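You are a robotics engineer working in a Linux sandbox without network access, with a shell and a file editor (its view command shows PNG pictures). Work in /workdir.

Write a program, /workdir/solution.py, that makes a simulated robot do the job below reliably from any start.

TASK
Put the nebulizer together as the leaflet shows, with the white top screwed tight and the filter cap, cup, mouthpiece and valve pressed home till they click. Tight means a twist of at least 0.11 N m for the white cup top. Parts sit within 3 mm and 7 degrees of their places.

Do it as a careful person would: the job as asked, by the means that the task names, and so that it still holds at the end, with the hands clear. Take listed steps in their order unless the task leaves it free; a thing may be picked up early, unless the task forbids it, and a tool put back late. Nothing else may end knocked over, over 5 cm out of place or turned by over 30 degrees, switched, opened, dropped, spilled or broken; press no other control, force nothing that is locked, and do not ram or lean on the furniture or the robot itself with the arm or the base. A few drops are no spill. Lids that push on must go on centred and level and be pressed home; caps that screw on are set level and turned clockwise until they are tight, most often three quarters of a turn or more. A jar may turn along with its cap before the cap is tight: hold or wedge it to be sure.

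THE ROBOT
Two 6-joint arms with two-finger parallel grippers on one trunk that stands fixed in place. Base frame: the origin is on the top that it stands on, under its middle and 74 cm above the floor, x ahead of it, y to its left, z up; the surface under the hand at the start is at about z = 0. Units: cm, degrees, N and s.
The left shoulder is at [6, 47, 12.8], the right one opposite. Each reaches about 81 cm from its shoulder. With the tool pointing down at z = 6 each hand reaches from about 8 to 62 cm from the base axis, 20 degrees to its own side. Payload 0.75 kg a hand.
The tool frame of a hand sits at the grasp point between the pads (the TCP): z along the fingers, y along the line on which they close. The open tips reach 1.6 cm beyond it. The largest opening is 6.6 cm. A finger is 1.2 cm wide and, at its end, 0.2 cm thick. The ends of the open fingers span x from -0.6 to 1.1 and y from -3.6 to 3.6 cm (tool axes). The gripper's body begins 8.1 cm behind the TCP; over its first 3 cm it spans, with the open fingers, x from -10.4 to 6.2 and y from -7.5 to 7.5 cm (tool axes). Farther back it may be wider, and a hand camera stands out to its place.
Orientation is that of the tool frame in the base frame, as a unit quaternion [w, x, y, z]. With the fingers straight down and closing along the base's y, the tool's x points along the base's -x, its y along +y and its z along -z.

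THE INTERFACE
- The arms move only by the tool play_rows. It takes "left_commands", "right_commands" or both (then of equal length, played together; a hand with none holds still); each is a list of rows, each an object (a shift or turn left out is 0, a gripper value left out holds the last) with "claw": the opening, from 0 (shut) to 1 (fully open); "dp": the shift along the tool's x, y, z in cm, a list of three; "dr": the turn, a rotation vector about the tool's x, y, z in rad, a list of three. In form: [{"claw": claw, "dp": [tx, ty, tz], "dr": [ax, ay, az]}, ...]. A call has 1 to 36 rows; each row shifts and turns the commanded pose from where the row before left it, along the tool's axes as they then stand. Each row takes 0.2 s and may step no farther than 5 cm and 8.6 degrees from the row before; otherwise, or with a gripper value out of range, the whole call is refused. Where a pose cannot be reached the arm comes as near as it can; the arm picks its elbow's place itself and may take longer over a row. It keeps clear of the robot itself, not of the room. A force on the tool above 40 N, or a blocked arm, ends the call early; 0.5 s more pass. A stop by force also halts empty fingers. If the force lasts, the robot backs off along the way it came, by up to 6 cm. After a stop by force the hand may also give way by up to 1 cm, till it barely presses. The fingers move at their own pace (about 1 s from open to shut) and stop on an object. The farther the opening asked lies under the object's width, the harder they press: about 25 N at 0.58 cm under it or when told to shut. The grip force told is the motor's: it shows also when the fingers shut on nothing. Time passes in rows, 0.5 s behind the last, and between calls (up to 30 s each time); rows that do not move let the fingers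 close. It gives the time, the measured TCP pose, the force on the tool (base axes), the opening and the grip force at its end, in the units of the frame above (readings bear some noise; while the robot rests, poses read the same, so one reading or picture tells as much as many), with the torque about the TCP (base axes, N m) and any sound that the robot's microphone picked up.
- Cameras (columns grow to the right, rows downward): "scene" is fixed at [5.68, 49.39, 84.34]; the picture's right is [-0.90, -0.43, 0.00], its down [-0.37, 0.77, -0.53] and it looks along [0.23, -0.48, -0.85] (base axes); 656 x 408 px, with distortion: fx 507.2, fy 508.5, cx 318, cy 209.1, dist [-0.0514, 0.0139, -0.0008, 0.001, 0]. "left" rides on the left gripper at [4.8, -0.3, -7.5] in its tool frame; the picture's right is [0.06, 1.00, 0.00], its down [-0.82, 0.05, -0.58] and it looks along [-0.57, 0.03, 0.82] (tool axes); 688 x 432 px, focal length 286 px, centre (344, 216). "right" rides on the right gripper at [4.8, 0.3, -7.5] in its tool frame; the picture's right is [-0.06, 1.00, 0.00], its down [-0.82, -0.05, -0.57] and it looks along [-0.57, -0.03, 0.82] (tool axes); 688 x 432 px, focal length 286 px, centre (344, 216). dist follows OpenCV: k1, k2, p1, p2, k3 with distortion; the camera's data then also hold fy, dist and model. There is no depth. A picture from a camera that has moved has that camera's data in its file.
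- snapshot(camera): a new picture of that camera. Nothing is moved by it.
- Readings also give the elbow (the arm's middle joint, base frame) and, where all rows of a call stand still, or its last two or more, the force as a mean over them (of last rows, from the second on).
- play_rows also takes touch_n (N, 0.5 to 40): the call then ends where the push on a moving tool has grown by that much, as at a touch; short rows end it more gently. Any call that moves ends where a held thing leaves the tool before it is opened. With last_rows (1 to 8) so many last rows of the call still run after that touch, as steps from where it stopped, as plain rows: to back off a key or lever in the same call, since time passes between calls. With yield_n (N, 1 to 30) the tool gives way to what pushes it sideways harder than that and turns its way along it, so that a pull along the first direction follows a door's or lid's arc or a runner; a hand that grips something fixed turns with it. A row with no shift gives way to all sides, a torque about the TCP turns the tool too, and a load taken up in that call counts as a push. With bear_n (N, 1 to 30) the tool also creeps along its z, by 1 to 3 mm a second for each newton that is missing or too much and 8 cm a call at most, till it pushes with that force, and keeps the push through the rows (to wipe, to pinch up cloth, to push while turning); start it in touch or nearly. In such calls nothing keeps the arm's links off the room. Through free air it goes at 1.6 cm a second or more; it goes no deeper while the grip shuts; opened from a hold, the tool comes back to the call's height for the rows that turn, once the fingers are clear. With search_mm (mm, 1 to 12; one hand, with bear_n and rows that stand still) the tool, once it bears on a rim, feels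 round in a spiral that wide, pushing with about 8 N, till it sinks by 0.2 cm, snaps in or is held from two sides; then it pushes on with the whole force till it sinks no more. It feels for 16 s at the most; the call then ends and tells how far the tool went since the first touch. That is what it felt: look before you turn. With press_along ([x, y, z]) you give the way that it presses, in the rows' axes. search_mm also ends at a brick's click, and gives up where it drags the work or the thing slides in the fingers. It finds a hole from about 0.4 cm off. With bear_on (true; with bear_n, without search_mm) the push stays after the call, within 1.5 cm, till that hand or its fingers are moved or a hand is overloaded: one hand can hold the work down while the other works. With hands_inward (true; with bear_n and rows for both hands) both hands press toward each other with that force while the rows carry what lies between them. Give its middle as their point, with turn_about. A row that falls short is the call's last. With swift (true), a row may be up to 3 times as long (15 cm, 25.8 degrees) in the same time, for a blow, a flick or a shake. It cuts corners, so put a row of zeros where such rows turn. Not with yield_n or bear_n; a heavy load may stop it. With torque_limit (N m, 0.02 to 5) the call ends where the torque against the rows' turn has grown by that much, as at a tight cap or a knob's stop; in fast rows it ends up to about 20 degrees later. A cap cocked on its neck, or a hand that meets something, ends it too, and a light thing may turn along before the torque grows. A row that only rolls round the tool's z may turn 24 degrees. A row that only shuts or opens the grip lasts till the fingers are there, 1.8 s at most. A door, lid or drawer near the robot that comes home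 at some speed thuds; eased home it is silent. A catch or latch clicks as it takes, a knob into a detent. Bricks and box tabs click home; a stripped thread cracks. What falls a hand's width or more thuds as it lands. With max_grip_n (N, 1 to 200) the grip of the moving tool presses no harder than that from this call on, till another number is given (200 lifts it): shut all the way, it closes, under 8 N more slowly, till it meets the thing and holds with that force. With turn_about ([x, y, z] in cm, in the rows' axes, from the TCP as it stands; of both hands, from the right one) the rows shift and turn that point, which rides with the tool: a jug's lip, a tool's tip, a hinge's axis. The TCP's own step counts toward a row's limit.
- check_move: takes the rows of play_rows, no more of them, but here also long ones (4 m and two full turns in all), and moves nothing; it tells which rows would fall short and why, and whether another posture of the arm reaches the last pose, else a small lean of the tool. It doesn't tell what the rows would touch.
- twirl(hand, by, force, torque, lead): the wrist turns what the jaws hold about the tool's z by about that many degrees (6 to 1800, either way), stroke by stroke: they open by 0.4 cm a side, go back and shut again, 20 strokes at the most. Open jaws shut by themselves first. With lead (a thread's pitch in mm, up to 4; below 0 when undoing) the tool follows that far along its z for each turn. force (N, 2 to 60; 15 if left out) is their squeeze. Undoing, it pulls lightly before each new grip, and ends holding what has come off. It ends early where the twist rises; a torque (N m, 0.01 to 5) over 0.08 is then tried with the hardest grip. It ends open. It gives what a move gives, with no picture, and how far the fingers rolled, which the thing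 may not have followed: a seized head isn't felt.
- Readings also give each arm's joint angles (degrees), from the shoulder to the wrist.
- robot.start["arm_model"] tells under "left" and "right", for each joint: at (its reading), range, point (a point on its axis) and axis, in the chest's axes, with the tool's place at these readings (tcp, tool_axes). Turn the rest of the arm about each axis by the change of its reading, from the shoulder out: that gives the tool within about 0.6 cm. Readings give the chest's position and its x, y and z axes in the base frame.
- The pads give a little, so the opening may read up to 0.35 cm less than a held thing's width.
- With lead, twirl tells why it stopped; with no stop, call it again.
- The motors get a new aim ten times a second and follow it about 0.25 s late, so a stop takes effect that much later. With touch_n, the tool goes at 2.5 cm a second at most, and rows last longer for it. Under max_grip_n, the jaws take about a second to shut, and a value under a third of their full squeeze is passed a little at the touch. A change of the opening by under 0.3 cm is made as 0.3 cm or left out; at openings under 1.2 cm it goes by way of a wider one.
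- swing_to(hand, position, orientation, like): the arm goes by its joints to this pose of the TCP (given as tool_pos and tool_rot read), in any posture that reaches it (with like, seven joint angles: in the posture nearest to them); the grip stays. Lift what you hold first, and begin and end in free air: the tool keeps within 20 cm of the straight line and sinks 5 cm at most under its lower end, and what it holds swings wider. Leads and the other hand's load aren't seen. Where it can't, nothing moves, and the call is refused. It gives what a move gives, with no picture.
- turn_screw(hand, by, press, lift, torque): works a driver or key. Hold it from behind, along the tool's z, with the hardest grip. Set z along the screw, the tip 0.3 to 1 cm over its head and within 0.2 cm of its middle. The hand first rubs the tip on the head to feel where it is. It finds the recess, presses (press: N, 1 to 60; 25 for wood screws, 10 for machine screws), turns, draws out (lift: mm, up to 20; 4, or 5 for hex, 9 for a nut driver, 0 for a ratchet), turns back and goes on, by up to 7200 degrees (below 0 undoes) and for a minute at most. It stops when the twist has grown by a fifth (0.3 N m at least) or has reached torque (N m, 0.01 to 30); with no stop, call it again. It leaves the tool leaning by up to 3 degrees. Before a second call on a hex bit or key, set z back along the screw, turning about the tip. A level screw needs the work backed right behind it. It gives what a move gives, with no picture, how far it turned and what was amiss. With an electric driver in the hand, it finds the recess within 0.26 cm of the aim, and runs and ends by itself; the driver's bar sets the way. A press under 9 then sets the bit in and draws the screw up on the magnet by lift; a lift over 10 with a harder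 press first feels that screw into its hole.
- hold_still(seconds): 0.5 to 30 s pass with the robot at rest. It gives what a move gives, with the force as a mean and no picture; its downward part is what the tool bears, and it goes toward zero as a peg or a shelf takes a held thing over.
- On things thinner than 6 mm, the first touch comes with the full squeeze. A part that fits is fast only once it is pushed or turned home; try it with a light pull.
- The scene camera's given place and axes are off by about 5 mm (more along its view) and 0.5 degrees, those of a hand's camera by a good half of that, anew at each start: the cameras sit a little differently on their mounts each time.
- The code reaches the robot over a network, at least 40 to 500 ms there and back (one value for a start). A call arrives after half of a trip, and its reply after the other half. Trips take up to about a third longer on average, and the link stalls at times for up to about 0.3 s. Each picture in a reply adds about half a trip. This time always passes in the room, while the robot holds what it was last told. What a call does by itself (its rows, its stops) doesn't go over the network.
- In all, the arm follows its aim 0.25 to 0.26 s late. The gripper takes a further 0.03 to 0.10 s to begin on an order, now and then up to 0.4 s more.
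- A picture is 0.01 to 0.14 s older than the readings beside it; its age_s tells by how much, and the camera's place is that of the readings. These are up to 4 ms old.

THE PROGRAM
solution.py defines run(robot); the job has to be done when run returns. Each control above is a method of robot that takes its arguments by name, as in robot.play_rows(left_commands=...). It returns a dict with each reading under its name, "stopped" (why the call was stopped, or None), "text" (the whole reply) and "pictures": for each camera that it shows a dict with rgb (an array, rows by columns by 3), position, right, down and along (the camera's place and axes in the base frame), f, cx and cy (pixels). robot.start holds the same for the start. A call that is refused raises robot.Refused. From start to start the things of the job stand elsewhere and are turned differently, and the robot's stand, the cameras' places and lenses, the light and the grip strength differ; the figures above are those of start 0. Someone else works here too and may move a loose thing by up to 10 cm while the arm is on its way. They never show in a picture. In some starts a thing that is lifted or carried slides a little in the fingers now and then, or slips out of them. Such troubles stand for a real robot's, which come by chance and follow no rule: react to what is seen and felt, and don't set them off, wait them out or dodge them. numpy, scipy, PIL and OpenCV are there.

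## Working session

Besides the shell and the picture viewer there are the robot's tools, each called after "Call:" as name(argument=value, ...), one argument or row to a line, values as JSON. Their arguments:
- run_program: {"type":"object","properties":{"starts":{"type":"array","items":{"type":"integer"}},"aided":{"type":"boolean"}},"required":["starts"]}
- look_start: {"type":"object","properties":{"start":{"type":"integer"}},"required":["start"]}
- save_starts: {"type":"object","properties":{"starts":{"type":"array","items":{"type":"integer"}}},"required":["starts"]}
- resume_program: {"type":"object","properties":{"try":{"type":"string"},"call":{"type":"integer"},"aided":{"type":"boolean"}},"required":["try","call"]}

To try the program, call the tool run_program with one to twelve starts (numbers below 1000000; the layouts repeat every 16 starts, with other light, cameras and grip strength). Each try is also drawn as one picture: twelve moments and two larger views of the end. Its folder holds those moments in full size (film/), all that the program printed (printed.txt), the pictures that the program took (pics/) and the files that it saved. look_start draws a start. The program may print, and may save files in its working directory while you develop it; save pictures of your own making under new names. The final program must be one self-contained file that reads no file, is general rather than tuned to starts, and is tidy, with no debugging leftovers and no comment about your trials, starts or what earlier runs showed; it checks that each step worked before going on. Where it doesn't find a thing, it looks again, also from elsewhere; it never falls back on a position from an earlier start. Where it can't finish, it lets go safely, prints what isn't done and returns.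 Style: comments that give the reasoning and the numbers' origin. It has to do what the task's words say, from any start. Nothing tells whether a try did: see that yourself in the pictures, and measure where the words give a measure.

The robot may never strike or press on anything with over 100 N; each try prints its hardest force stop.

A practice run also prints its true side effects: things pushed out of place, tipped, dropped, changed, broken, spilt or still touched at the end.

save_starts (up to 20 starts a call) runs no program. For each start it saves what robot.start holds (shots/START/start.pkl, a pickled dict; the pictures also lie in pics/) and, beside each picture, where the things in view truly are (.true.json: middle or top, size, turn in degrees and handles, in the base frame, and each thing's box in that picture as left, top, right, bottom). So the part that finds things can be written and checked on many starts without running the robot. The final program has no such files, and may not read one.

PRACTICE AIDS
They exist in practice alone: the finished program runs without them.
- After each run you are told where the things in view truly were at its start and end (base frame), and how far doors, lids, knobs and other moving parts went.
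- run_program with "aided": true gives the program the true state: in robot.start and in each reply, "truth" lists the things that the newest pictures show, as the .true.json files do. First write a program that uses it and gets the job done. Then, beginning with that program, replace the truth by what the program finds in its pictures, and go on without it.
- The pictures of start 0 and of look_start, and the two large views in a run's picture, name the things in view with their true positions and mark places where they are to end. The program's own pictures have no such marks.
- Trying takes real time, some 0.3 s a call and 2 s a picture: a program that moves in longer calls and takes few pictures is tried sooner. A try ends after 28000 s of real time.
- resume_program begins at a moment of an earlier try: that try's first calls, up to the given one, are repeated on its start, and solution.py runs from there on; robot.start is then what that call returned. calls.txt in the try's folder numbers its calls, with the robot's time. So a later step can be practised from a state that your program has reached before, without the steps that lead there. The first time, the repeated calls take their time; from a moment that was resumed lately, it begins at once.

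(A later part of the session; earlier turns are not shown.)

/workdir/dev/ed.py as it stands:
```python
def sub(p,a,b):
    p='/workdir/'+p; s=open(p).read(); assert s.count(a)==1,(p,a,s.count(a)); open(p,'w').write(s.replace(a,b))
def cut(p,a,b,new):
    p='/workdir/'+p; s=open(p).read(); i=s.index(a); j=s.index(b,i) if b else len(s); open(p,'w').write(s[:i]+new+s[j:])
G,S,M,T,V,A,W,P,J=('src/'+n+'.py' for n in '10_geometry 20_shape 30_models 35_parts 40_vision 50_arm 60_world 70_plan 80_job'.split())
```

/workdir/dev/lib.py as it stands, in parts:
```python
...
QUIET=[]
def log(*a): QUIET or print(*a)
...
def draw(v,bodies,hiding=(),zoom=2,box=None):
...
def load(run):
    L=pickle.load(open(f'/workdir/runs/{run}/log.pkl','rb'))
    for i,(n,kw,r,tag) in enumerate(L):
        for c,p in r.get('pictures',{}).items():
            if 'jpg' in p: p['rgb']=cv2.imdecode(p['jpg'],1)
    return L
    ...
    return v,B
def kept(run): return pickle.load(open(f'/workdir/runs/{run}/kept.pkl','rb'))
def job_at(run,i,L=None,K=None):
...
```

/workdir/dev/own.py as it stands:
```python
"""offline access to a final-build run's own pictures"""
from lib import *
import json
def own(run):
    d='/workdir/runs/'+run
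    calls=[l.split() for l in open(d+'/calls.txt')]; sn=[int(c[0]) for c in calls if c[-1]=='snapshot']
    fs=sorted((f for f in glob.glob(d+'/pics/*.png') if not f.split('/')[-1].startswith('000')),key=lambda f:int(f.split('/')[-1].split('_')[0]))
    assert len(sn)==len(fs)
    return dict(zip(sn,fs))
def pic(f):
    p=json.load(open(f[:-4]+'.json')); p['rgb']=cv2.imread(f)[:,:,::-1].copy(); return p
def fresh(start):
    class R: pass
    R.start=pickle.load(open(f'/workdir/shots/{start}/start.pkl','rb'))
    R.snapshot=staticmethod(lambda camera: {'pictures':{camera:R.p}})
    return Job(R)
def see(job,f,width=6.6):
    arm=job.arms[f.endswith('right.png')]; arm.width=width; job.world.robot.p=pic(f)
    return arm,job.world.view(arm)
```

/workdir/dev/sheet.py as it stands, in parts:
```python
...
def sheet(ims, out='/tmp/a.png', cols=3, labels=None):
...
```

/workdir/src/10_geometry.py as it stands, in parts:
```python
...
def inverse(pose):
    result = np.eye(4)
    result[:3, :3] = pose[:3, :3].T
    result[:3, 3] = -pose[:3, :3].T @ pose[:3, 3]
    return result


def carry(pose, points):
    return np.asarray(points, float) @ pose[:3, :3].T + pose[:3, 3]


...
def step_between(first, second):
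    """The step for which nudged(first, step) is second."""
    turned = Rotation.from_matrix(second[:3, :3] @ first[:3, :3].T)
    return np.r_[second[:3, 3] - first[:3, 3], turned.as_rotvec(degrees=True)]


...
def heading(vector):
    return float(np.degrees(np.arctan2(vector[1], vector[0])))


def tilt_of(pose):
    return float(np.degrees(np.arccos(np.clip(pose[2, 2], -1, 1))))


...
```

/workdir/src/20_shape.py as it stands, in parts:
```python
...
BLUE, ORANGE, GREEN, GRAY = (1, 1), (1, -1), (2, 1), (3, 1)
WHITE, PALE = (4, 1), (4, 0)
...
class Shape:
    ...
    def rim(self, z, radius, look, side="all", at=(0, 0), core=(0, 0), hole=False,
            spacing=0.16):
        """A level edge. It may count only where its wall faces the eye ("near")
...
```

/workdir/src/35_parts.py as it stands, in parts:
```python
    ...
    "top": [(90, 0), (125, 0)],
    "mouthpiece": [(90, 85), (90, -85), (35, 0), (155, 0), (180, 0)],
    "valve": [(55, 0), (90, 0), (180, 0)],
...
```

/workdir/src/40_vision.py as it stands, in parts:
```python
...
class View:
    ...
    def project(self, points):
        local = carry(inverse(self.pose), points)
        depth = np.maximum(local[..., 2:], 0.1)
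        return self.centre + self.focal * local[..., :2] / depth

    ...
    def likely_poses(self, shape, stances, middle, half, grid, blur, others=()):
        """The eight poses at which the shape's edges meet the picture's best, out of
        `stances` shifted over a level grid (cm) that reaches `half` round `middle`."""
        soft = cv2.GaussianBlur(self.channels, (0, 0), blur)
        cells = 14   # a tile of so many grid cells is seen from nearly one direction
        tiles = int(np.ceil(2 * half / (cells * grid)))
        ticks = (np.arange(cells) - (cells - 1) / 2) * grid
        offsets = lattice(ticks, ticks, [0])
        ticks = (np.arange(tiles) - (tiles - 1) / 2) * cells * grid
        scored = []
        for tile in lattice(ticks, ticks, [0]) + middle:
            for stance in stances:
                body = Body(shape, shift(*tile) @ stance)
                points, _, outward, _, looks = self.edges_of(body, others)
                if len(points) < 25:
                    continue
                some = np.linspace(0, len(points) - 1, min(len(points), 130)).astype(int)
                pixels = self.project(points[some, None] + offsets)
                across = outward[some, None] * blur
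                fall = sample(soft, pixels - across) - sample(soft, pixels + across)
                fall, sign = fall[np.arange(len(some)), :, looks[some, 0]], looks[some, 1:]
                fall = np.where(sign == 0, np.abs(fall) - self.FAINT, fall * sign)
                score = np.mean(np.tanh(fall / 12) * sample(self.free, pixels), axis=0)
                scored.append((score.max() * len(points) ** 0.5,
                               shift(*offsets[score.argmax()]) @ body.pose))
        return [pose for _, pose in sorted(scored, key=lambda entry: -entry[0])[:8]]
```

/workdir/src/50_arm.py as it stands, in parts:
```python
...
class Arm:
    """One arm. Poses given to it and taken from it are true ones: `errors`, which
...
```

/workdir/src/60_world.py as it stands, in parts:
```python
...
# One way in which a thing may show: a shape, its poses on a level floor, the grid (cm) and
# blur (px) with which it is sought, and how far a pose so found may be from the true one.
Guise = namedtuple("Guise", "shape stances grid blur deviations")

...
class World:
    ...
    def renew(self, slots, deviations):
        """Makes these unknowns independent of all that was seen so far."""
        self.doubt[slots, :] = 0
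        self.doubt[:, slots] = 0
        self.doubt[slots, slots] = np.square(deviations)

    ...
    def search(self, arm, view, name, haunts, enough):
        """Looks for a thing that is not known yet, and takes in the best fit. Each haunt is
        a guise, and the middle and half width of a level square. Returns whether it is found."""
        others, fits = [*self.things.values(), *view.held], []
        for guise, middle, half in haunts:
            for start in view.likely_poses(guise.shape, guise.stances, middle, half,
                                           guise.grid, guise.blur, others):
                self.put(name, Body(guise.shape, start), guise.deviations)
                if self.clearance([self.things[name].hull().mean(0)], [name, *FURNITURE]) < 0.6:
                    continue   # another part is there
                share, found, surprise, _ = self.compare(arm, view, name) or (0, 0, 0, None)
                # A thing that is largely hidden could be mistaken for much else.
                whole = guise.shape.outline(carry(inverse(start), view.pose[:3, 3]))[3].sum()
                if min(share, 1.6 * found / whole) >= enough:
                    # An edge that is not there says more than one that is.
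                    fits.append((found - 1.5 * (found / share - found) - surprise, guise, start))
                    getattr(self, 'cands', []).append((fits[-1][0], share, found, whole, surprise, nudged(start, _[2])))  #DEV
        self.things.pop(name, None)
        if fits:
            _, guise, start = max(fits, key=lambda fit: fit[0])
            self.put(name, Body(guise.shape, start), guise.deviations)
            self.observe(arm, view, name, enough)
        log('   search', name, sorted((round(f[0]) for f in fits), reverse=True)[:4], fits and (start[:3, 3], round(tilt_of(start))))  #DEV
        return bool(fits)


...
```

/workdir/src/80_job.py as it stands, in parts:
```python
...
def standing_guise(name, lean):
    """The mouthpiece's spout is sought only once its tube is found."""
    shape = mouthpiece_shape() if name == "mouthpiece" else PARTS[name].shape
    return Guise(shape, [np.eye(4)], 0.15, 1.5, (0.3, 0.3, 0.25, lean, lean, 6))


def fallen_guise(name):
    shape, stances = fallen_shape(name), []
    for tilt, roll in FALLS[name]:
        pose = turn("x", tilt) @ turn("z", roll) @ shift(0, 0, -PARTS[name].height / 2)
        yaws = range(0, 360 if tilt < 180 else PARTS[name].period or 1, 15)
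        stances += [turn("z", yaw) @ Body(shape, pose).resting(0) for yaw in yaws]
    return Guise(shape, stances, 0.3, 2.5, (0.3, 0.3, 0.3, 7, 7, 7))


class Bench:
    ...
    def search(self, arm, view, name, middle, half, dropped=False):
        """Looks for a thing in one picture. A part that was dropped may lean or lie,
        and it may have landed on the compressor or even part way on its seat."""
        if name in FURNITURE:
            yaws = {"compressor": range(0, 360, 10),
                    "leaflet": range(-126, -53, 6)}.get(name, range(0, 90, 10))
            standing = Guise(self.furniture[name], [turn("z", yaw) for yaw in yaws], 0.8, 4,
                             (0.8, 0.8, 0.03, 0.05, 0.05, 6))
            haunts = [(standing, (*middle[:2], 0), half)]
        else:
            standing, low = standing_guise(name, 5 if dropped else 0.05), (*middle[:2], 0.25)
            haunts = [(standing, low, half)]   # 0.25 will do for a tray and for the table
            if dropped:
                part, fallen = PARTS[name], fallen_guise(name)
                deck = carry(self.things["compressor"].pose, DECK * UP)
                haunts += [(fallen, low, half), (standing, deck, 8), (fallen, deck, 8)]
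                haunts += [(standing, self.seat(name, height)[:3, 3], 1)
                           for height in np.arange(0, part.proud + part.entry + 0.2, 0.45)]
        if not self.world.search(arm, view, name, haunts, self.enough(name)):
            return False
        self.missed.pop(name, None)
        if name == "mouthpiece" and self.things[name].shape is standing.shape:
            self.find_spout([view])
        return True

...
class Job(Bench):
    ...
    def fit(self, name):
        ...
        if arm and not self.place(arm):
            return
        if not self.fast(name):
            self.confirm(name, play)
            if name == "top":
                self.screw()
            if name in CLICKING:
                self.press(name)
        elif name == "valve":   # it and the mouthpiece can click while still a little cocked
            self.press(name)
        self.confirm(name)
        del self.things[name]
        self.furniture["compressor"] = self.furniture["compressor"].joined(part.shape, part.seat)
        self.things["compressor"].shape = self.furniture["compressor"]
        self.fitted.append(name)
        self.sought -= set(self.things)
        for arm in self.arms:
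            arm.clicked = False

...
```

View /tmp/a.png

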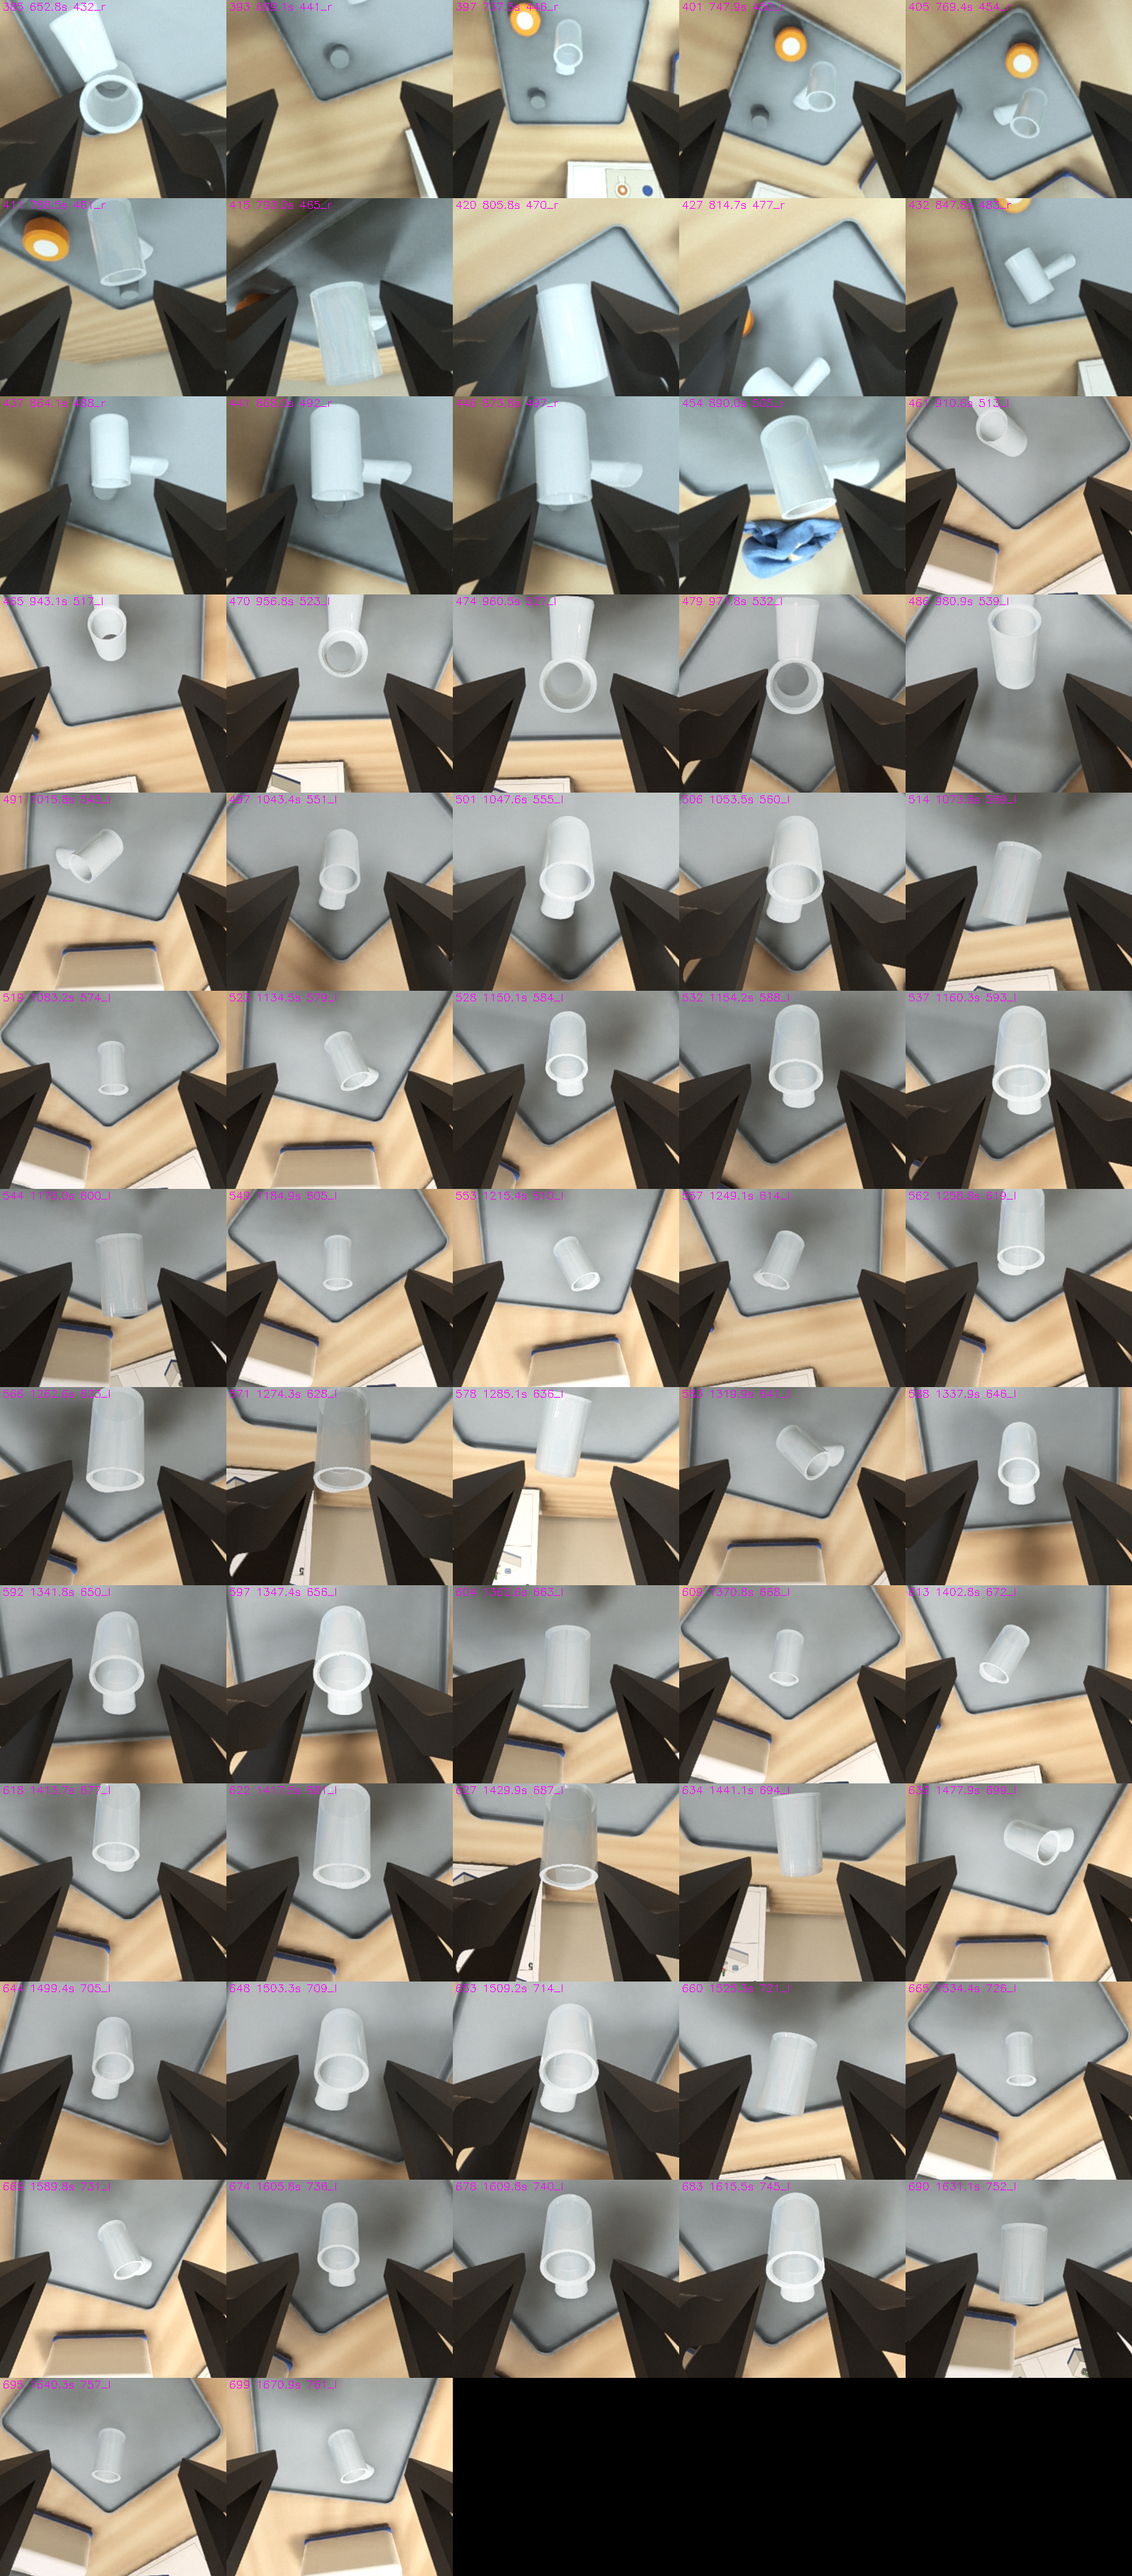

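```bash
cd /workdir/dev && cat > w1.py <<'EOF'
from lib import *
for d in sorted(glob.glob('../runs/0[12]*')):
    if not os.path.exists(d+'/kept.pkl') or int(d[8:11])<15: continue
    K=pickle.load(open(d+'/kept.pkl','rb')); ks=sorted(K)
    for a,b in zip(ks,ks[1:]):
        if not K[a]['load'] and K[b]['load'] and K[b]['load'][0]==sys.argv[1] and sys.argv[1] in K[a]['things']:
            p0=inverse(K[a]['tool'])@K[a]['things'][sys.argv[1]]; seq=[]
            for c in ks[ks.index(b):]:
                if not K[c]['load']: break
                seq.append(c)
            g=inverse(p0)
            print(d[8:],b,K[b]['side'][0],'pitch %3.0f yaw %4.0f'%(180-tilt_of(g),heading(g[:,0])+90),'w %.2f'%K[b]['width'],'swing',[round(step_between(p0,K[c]['load'][1])[4]) for c in seq[:9]],'slide %.2f'%(carry(K[seq[0]]['load'][1],(0,0,2.8))-carry(p0,(0,0,2.8)))[2])
EOF
python3 w1.py mouthpiece
```

```text
015_start16 371 r pitch  28 yaw  -10 w 2.71 swing [0, 0, 0, 0, 0, 0, 0, -3, -3] slide -0.10
015_start17 392 r pitch  36 yaw  -10 w 2.70 swing [0, 0, 0, 0, 0, 0, 0, 3] slide -0.14
015_start18 375 r pitch  10 yaw  -20 w 2.70 swing [0, 0, 0, 0, 0, 0, 0, 2, 6] slide -0.13
015_start25 390 r pitch  28 yaw    0 w 2.74 swing [0, -1, -1, -1, 2, 2, -1, 2, 2] slide -0.10
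015_start30 382 r pitch  36 yaw  170 w 2.68 swing [0] slide -0.07
015_start31 431 r pitch   0 yaw   20 w 2.68 swing [0, 0, 0, 0, 0, 0, 0, 0, 0] slide -0.14
016_start21 476 r pitch  10 yaw  -20 w 2.69 swing [1] slide -0.09
016_start27 492 r pitch  20 yaw  -10 w 2.71 swing [0, -1, 0, -1, -1, -1, -1, -3, -2] slide -0.10
017_start33 368 r pitch  36 yaw  -10 w 2.69 swing [-1, -1, 0, 0, 0, 0, 0, 2] slide -0.12
017_start35 375 r pitch  10 yaw   20 w 2.70 swing [0, -1, -1, -1, 0, 0, -1, -4, -4] slide -0.13
017_start36 383 r pitch  10 yaw  160 w 2.69 swing [0, 2, 2, 2, 2, 2, 2, 0, -1] slide -0.11
017_start37 355 r pitch  10 yaw  -20 w 2.69 swing [0, 0, 0, 0, 0, 0, 0, -1, -4] slide -0.11
017_start41 388 r pitch  28 yaw   10 w 2.71 swing [0, 0, 3, 0, 0, 3, 4, 2] slide -0.07
017_start41 429 l pitch  20 yaw  -20 w 2.75 swing [1, 1, 0, 0, 0, -2, -2, -6, -9] slide 0.11
017_start46 384 r pitch  36 yaw  160 w 2.70 swing [0, 0, 0, 0, 0, 0, 0, -2] slide -0.15
022_start102 378 r pitch   0 yaw  160 w 2.69 swing [0, 0, 0, 1, 0, 0, 0, 0, -1] slide -0.09
022_start108 382 r pitch  28 yaw  -20 w 2.70 swing [0, 0, 0, 0, 0, 0, 0, -4] slide -0.03
022_start116 372 r pitch  10 yaw  160 w 2.70 swing [0, 0, 0, 0, 0, 0, 0, 1, -2] slide -0.03
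022_start118 394 r pitch   0 yaw  160 w 2.70 swing [0, 0, 0, 0, 0, 0, 0, 0, -2] slide -0.06
022_start143 397 r pitch   0 yaw   20 w 2.69 swing [0, 0, 0, 2, 3, 3, 0, 1, 0] slide -0.04
022_start148 393 r pitch  10 yaw  160 w 2.70 swing [0, 0, 0, 0, 0, 0, 0, -2, -2] slide -0.05
022_start149 402 r pitch  10 yaw  -20 w 2.69 swing [-1, -5, -6, -6, -6, -6, -6, -6, -8] slide -0.12
022_start161 399 r pitch  36 yaw  -10 w 2.70 swing [0, 0, 0, 0, 0, 0, 0, 1] slide -0.14
022_start161 438 l pitch   0 yaw  190 w 2.70 swing [-1, 0, 0, 0, 0, 0, 0, -1, -3] slide 0.02
022_start167 374 r pitch  10 yaw   20 w 2.70 swing [0, -7, -7, -7, -7, -6, -7, -5, -4] slide -0.21
022_start169 369 r pitch  28 yaw   10 w 2.69 swing [0, 0, 0, 0, 0, 0, 0, 4] slide -0.18
022_start169 410 l pitch  20 yaw  -20 w 2.70 swing [0, 0, 0, 0, 0, 0, 0, -1, 0] slide -0.03
022_start179 363 r pitch  10 yaw   20 w 2.70 swing [0, -1, -1, -1, -1, -1, -1, -1, 0] slide -0.14
022_start26 457 r pitch  20 yaw  -20 w 2.70 swing [0, -1, 0, -2, -2, -3, -3, -5, -4] slide -0.04
023_start20 566 r pitch  10 yaw  160 w 2.71 swing [0, 0, 0, 0, 0, 0, 0, -2, -3] slide -0.05
023_start22 501 r pitch   0 yaw  160 w 2.69 swing [0, 0, 0, 0, 0, 0, 0, 0, -1] slide -0.08
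023_start24 568 r pitch  20 yaw  160 w 2.69 swing [0, 0, 0, 0, 0, 0, 0, 1, 0] slide -0.07
023_start39 423 r pitch  10 yaw   20 w 2.69 swing [0, 0, 0, 0, -1, 0, 0, 0, 2] slide -0.02
023_start40 556 r pitch  20 yaw  160 w 2.71 swing [0] slide -0.10
023_start40 703 r pitch 130 yaw   -0 w 2.75 swing [0, 0] slide -0.01
023_start42 438 r pitch  28 yaw  -10 w 2.70 swing [0, 0, 0, 0, 0, 0, 0, -2, -2] slide -0.10
024_start169 363 r pitch  28 yaw   10 w 2.70 swing [0, 0, 0, 0, 0, 0, 0, 1] slide -0.07
024_start169 404 l pitch  20 yaw  -20 w 2.70 swing [-1, -1, -1, 1, -1, 1, -1, 1, 1] slide -0.02
024_start40 423 r pitch  20 yaw  160 w 2.70 swing [0, 0, 0, 0, 0, 0, 0, -1, -2] slide -0.12
024_start51 392 r pitch  10 yaw   20 w 2.68 swing [-1, -1, -1, -1, -1, -1, -1, -1, -2] slide -0.14
024_start56 372 r pitch  20 yaw  160 w 2.69 swing [0, 0, 0, 0, 0, 0, 0, 3, 0] slide -0.06
024_start57 441 r pitch  28 yaw   10 w 2.70 swing [0, 0, 0, 0, 0, 0, 0, 0] slide -0.01
024_start57 482 l pitch  20 yaw  -20 w 2.70 swing [-2, 0, -2, 0, -2, -3, -3, 1, -6] slide -0.13
024_start58 457 r pitch  28 yaw  -10 w 2.70 swing [0, 0, 0, 0, 0, 0, 0, -4] slide -0.00
024_start60 368 r pitch  28 yaw  -20 w 2.70 swing [-3, -5, -5, -5, -5, -6, -5, -7, -9] slide 0.31
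024_start63 368 r pitch   0 yaw   20 w 2.68 swing [0, 1, 0, 0, 0, 0, 1, 0, -1] slide -0.08
025_start65 422 r pitch  36 yaw  -10 w 2.69 swing [-1, -4, 0, -4, -4, -4, -4, -4] slide -0.17
025_start65 476 l pitch   0 yaw  180 w 2.81 swing [-1, -1, 0, -1, -1, -1, -1, 0, 0] slide -0.00
025_start66 372 r pitch  10 yaw  -20 w 2.69 swing [0, -1, 0, 0, -1, 0, -1, 4, 4] slide -0.06
025_start69 374 r pitch  10 yaw  -20 w 2.69 swing [0, 0, 0, 0, 0, 0, 0, -1, -6] slide -0.09
025_start73 397 r pitch  28 yaw   10 w 2.71 swing [0, 0, 0, 0, 0, -1, 0, 1] slide -0.06
025_start73 438 l pitch  20 yaw  -20 w 2.71 swing [-1, 0, -1, 0, 0, 0, 0, -1, -1] slide -0.02
025_start75 413 r pitch  10 yaw  -10 w 2.70 swing [0, -1, 0, 0, 0, 0, 0, -1, -1] slide -0.06
025_start77 374 r pitch  20 yaw  160 w 2.70 swing [1, 1, 0, 1, 1, 1, 1, -1, -3] slide -0.24
025_start78 388 r pitch  36 yaw  170 w 2.72 swing [0, 0, 0, 0, 0, 0, 0, 2, -2] slide -0.00
025_start79 409 r pitch   0 yaw   20 w 2.70 swing [0, 0, 0, 0, 0, 0, 0, 1, 0] slide -0.14
028_start209 377 r pitch  36 yaw  -10 w 2.70 swing [-1, 0, 0, 0, 0, 0, 0, 1] slide -0.08
028_start209 415 l pitch   0 yaw  190 w 2.70 swing [0, 0, 0, 0, 0, 0, 0, 1, 1] slide -0.00
028_start210 392 r pitch  10 yaw  -20 w 2.70 swing [0, 0, 0, 0, 0, 0, 0, 3, 6] slide -0.05
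028_start219 441 r pitch  20 yaw  -10 w 2.69 swing [0, -3, -3, -3, -3, -3, -3, -5, -4] slide -0.05
```

```bash
cd /workdir/dev && cat >> own.py <<'EOF'
def job_like(start,i):
    run=f'028_start{start}'; L=pickle.load(open(f'/workdir/runs/{run}/log.pkl','rb')); K=kept(run); i=max(j for j in K if j<=i)
    for j in (0,i):
        for p in L[j][2]['pictures'].values(): p['rgb']=cv2.imdecode(p['jpg'],1)
    job,_=job_at(run,i,L,K); R=job.world.robot
    R.snapshot=staticmethod(lambda camera: {'pictures':{camera:R.p}})
    for arm in job.arms: job.world.renew(job.world.slots[arm],Arm.ERRORS*0.05)
    job.fitted=list(K[i]['fitted'])
    return job
def look(job,f,width=6.6):
    arm=job.arms[f.endswith('right.png')]; arm.width=width; job.world.robot.p=pic(f)
    return arm,job.look(arm)
def crop(v,B,hiding=(),r=70,zoom=2,at=(0,-0.8,2.4)):
    c=v.project(carry(B.pose,at)); c=np.clip(c,(r,r),(688-r,432-r))
    return draw(v,[B],hiding,zoom,(c[0]-r,c[1]-r,c[0]+r,c[1]+r))
EOF
cat > w2.py <<'EOF'
"""search the dropped mouthpiece in single pictures"""
from own import *
import time
QUIET.append(1)
start=int(sys.argv[1]); O=own(f'027_start{start}'); cs=[c for c in O if int(sys.argv[2])<=c<=int(sys.argv[3])]
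ims=[];lab=[]
base=job_like(start,360)
for c in cs:
    p=pic(O[c])
    if p['position'][2]<float(os.environ.get('Z',18.5)): continue
    job=base; job.things.pop('mouthpiece',None)
    arm,v=look(job,O[c])
    ray=v.pose[:3,:3]@(0,-0.32,1); pt=v.pose[:3,3]-ray*v.pose[2,3]/ray[2]
    job.world.cands=[]; t=time.time()
    ok=job.search(arm,v,'mouthpiece',pt,12,dropped=True)
    cands=sorted(job.world.cands,key=lambda c:-c[0])
    print(c,'%.0fs'%(time.time()-t),[(round(x[0]),round(float(x[1]),2),round(tilt_of(x[5]))) for x in cands[:6]],ok and job.things['mouthpiece'].pose[:3,3],flush=True)
    if ok: ims.append(crop(v,job.things['mouthpiece'])); lab.append(f"{c} {tilt_of(job.things['mouthpiece'].pose):.0f}")
    else: ims.append(cv2.resize(v.rgb[20:230,239:449],(280,280))); lab.append(f'{c} none')
    if len(ims)>=int(os.environ.get('N',30)): break
sheet(ims,cols=6,labels=lab,out=os.environ.get('O','/tmp/a.png'))
EOF
N=24 timeout 570 python3 w2.py 210 390 700
```

```text
391 19s [] False
393 19s [] False
395 20s [(111, 0.89, 162), (109, 0.89, 162), (104, 0.89, 162), (46, 0.8, 18)] [ 30.61 -30.52   5.16]
397 20s [(112, 0.92, 162), (112, 0.92, 162), (74, 0.89, 18), (29, 0.7, 163), (27, 0.68, 42), (19, 0.67, 157)] [ 30.63 -30.49   5.16]
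399 22s [(38, 0.74, 14), (38, 0.74, 14), (0, 0.62, 81)] [30.62 -5.99  7.76]
401 20s [(34, 0.78, 82), (4, 0.65, 45), (-3, 0.61, 175), (-5, 0.62, 145)] [ 41.74 -12.07   9.19]
403 21s [(14, 0.69, 168)] [ 26.9  -34.83   4.19]
405 23s [(33, 0.74, 89), (32, 0.74, 144), (32, 0.72, 91), (31, 0.7, 36), (29, 0.73, 145), (21, 0.67, 39)] [ 30.08 -10.21   9.15]
430 22s [(46, 0.72, 90), (40, 0.72, 151), (35, 0.71, 150), (32, 0.71, 151), (23, 0.66, 152), (22, 0.66, 152)] [ 33.02 -35.65   1.79]
432 19s [(97, 0.95, 54), (81, 0.83, 82), (80, 0.81, 81), (66, 0.82, 53), (32, 0.68, 93)] [ 33.48 -35.66   1.02]
434 21s [(94, 0.93, 54), (64, 0.82, 52), (43, 0.72, 88), (24, 0.69, 93), (22, 0.69, 71), (22, 0.7, 92)] [ 33.37 -35.4    1.03]
461 21s [(159, 0.99, 38), (156, 0.99, 38), (145, 0.99, 38), (50, 0.74, 154), (41, 0.7, 155)] [31.14 14.73  1.26]
463 22s [(150, 0.97, 38), (37, 0.76, 91), (33, 0.81, 12), (27, 0.72, 90), (23, 0.69, 90), (22, 0.7, 36)] [31.4  14.85  1.18]
465 21s [(155, 0.98, 38), (49, 0.73, 153), (41, 0.71, 154), (13, 0.65, 170)] [31.15 14.74  1.27]
479 21s [] False
489 24s [(138, 0.94, 38), (44, 0.72, 151)] [31.05 14.58  1.3 ]
491 24s [(99, 0.85, 38), (41, 0.76, 87), (23, 0.73, 10), (21, 0.69, 90), (13, 0.66, 93), (10, 0.64, 86)] [31.06 14.56  1.25]
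493 22s [(148, 0.96, 38), (144, 0.96, 38), (128, 0.95, 38), (78, 0.81, 143), (54, 0.75, 149)] [31.04 14.58  1.3 ]
497 21s [(89, 0.83, 38), (59, 0.75, 156), (46, 0.72, 156)] [31.04 14.57  1.25]
519 23s [] False
521 22s [(84, 0.82, 38), (55, 0.82, 92), (25, 0.72, 87), (15, 0.67, 85), (12, 0.67, 37)] [31.95 14.66  1.24]
523 22s [(62, 0.77, 38), (62, 0.83, 90), (62, 0.84, 90), (40, 0.84, 12), (33, 0.75, 92), (33, 0.75, 86)] [31.94 14.68  1.27]
525 20s [(75, 0.83, 39), (74, 0.83, 38), (49, 0.76, 148), (33, 0.69, 177), (30, 0.68, 32), (26, 0.67, 175)] [31.94 14.69  1.25]
549 20s [(15, 0.65, 175), (8, 0.63, 32)] [37.08 -1.09 12.47]
```

View /tmp/a.png

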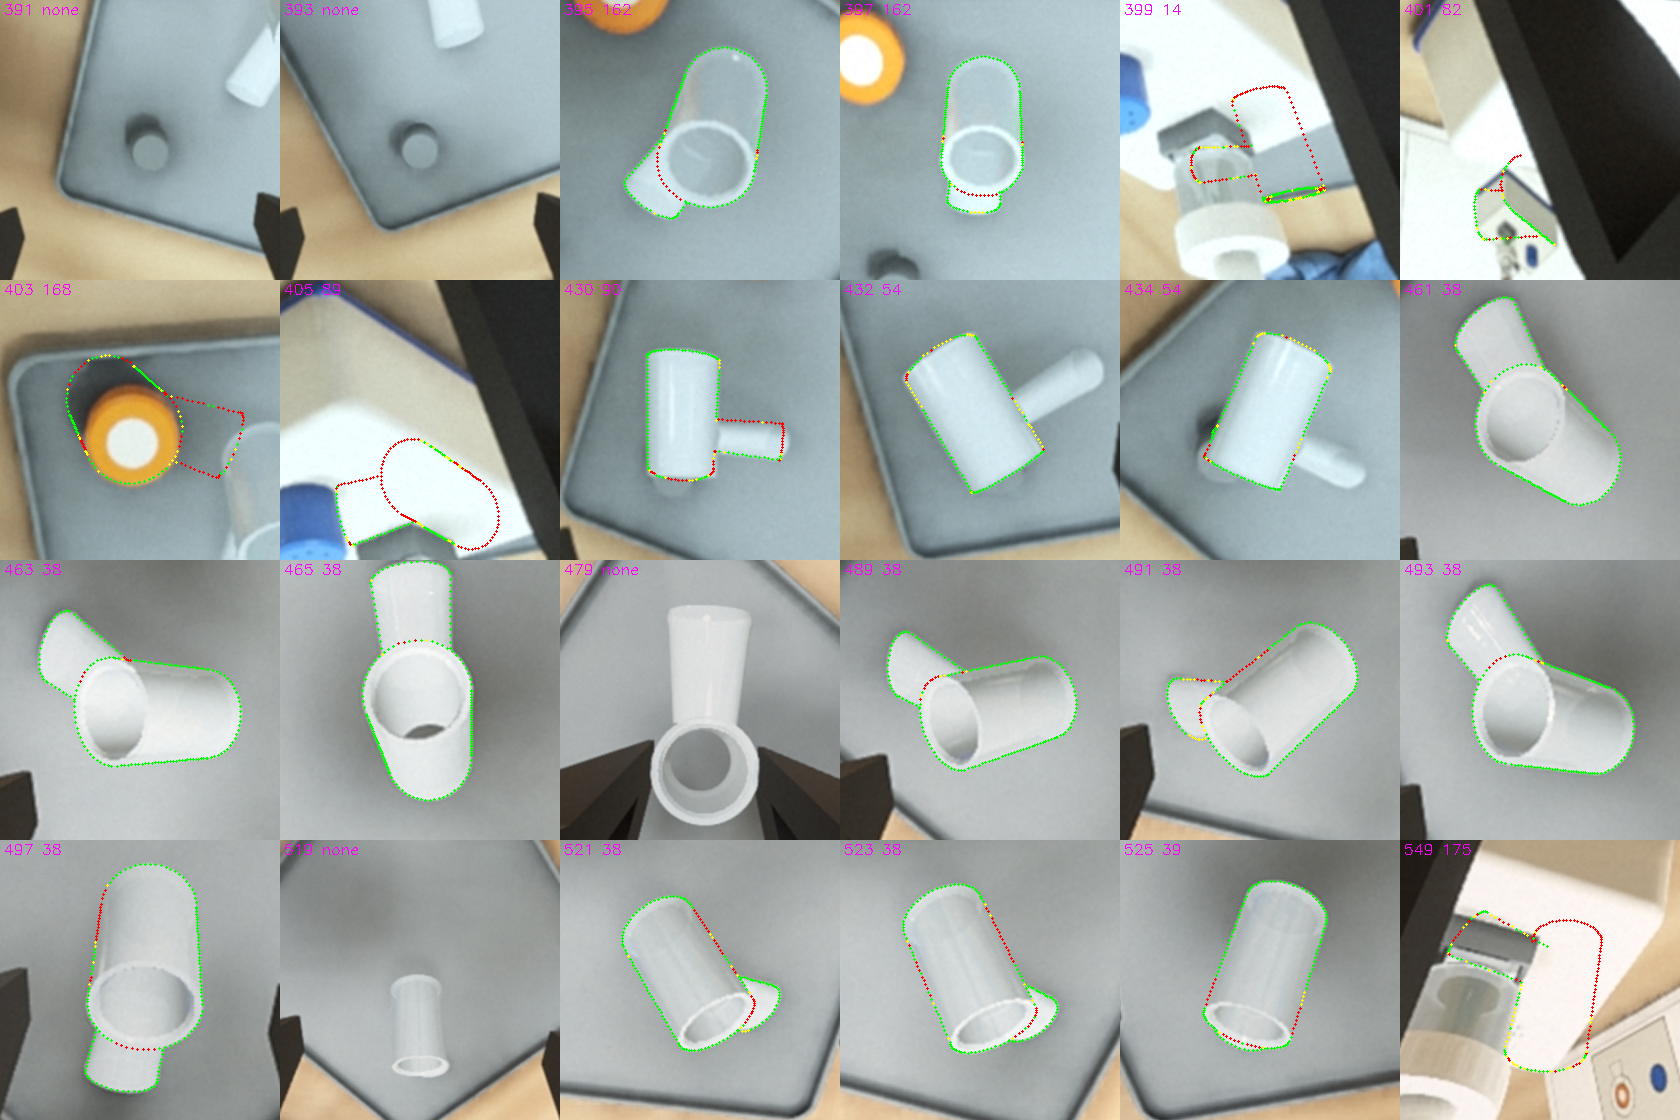

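```bash
cd /workdir/dev && cp -r ../src backup/src_v9 && python3 - <<'EOF'
from ed import *
sub(T,'"mouthpiece": [(90, 85), (90, -85), (35, 0), (155, 0), (180, 0)],','"mouthpiece": [(90, 86), (90, -86), (38, 0), (162, 0), (180, 0)],')
sub(M,'''    if name == "valve":
        shape.rim(1.85, 0.82, BLUE)
''','''    if name == "mouthpiece":   # its clear wall is faint, but its two ends show as rings
        for end in (0, 4.5):
            shape.rim(end, 1.215, WHITE, hole=True)
    if name == "valve":
        shape.rim(1.85, 0.82, BLUE)
''')
sub(V,'''        """The eight poses at which the shape's edges meet the picture's best, out of
''','''        """The poses at which the shape's edges meet the picture's, best first, out of
''')
sub(V,'key=lambda entry: -entry[0])[:8]]','key=lambda entry: -entry[0])]')
sub(W,'''# blur (px) with which it is sought, and how far a pose so found may be from the true one.
Guise = namedtuple("Guise", "shape stances grid blur deviations")''','''# blur (px) with which it is sought, how many of the poses so found are worth fitting,
# and how far such a pose may be from the true one.
Guise = namedtuple("Guise", "shape stances grid blur count deviations")''')
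sub(W,'guise.grid, guise.blur, others):','guise.grid, guise.blur, others)[:guise.count]:')
sub(J,'0.15, 1.5, (0.3, 0.3, 0.25, lean, lean, 6))','0.15, 1.5, 8, (0.3, 0.3, 0.25, lean, lean, 6))')
sub(J,'0.3, 2.5, (0.3, 0.3, 0.3, 7, 7, 7))','0.3, 2.5, 40, (0.3, 0.3, 0.3, 7, 7, 7))')
sub(J,'for yaw in yaws], 0.8, 4,\n','for yaw in yaws], 0.8, 4, 8,\n')
EOF
(N=24 timeout 575 python3 w2.py 210 390 700 > /tmp/w210.txt &  N=18 O=/tmp/b.png timeout 575 python3 w2.py 219 528 700 > /tmp/w219.txt; wait); cat /tmp/w210.txt /tmp/w219.txt
```

```text
391 21s [(52, 0.72, 164), (49, 0.71, 164), (34, 0.7, 164)] [ 30.52 -30.35   4.83]
393 22s [] False
395 25s [(102, 0.8, 162), (100, 0.8, 162), (96, 0.8, 162), (46, 0.8, 18), (4, 0.62, 28), (-19, 0.61, 60)] [ 30.59 -30.52   5.15]
397 24s [(112, 0.83, 163), (73, 0.88, 18)] [ 30.55 -30.47   5.08]
399 28s [(40, 0.75, 14), (39, 0.75, 14), (9, 0.63, 1)] [30.78 -6.01  7.71]
401 25s [] False
403 23s [(-1, 0.62, 169), (-4, 0.61, 169), (-4, 0.61, 169), (-7, 0.61, 169)] [ 26.78 -34.87   4.34]
405 26s [] False
430 26s [(111, 0.84, 67), (72, 0.78, 72), (68, 0.78, 73), (57, 0.8, 72)] [ 33.05 -35.67   1.74]
432 22s [(114, 0.9, 69), (49, 0.76, 58), (42, 0.74, 58), (-12, 0.64, 59)] [ 32.98 -35.69   1.71]
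434 25s [(90, 0.86, 67)] [ 32.98 -35.62   1.69]
461 25s [(138, 0.86, 38)] [31.12 14.74  1.25]
463 25s [(118, 0.82, 38), (12, 0.7, 19)] [31.43 14.69  1.18]
465 23s [(146, 0.88, 38), (143, 0.88, 38), (135, 0.88, 38)] [31.13 14.74  1.27]
479 22s [] False
489 25s [(119, 0.83, 38)] [31.02 14.59  1.29]
491 26s [(33, 0.79, 13), (-9, 0.63, 19)] [31.07 -4.57  7.63]
493 22s [(144, 0.87, 38), (141, 0.88, 38), (123, 0.86, 38), (67, 0.76, 142)] [31.03 14.58  1.28]
497 22s [(91, 0.78, 38), (0, 0.6, 156)] [31.02 14.57  1.25]
519 23s [] False
521 26s [(12, 0.76, 20)] [37.76 -3.26  7.37]
523 26s [(8, 0.71, 19)] [37.71 -2.63  7.36]
525 28s [(54, 0.72, 38)] [31.92 14.69  1.22]
531 22s [(2, 0.67, 55), (-5, 0.6, 53)] [ 33.56 -23.7    2.33]
533 21s [(76, 0.79, 55)] [ 33.61 -23.79   2.27]
535 25s [(-17, 0.6, 18)] [33.77 -4.22  7.36]
545 23s [] False
547 22s [(88, 0.82, 55), (-5, 0.61, 47)] [ 33.59 -23.81   2.28]
549 24s [] False
557 23s [] False
559 24s [(93, 0.83, 55), (3, 0.63, 49), (-4, 0.6, 45)] [ 33.6  -23.8    2.25]
561 26s [] False
569 23s [] False
571 22s [(93, 0.83, 55), (-4, 0.6, 43)] [ 33.61 -23.8    2.23]
573 24s [] False
581 22s [] False
583 21s [(12, 0.64, 49)] [ 33.73 -23.79   1.84]
585 24s [] False
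593 22s [] False
595 22s [(27, 0.67, 50), (-17, 0.62, 63)] [ 33.71 -23.8    1.91]
597 24s [] False
```

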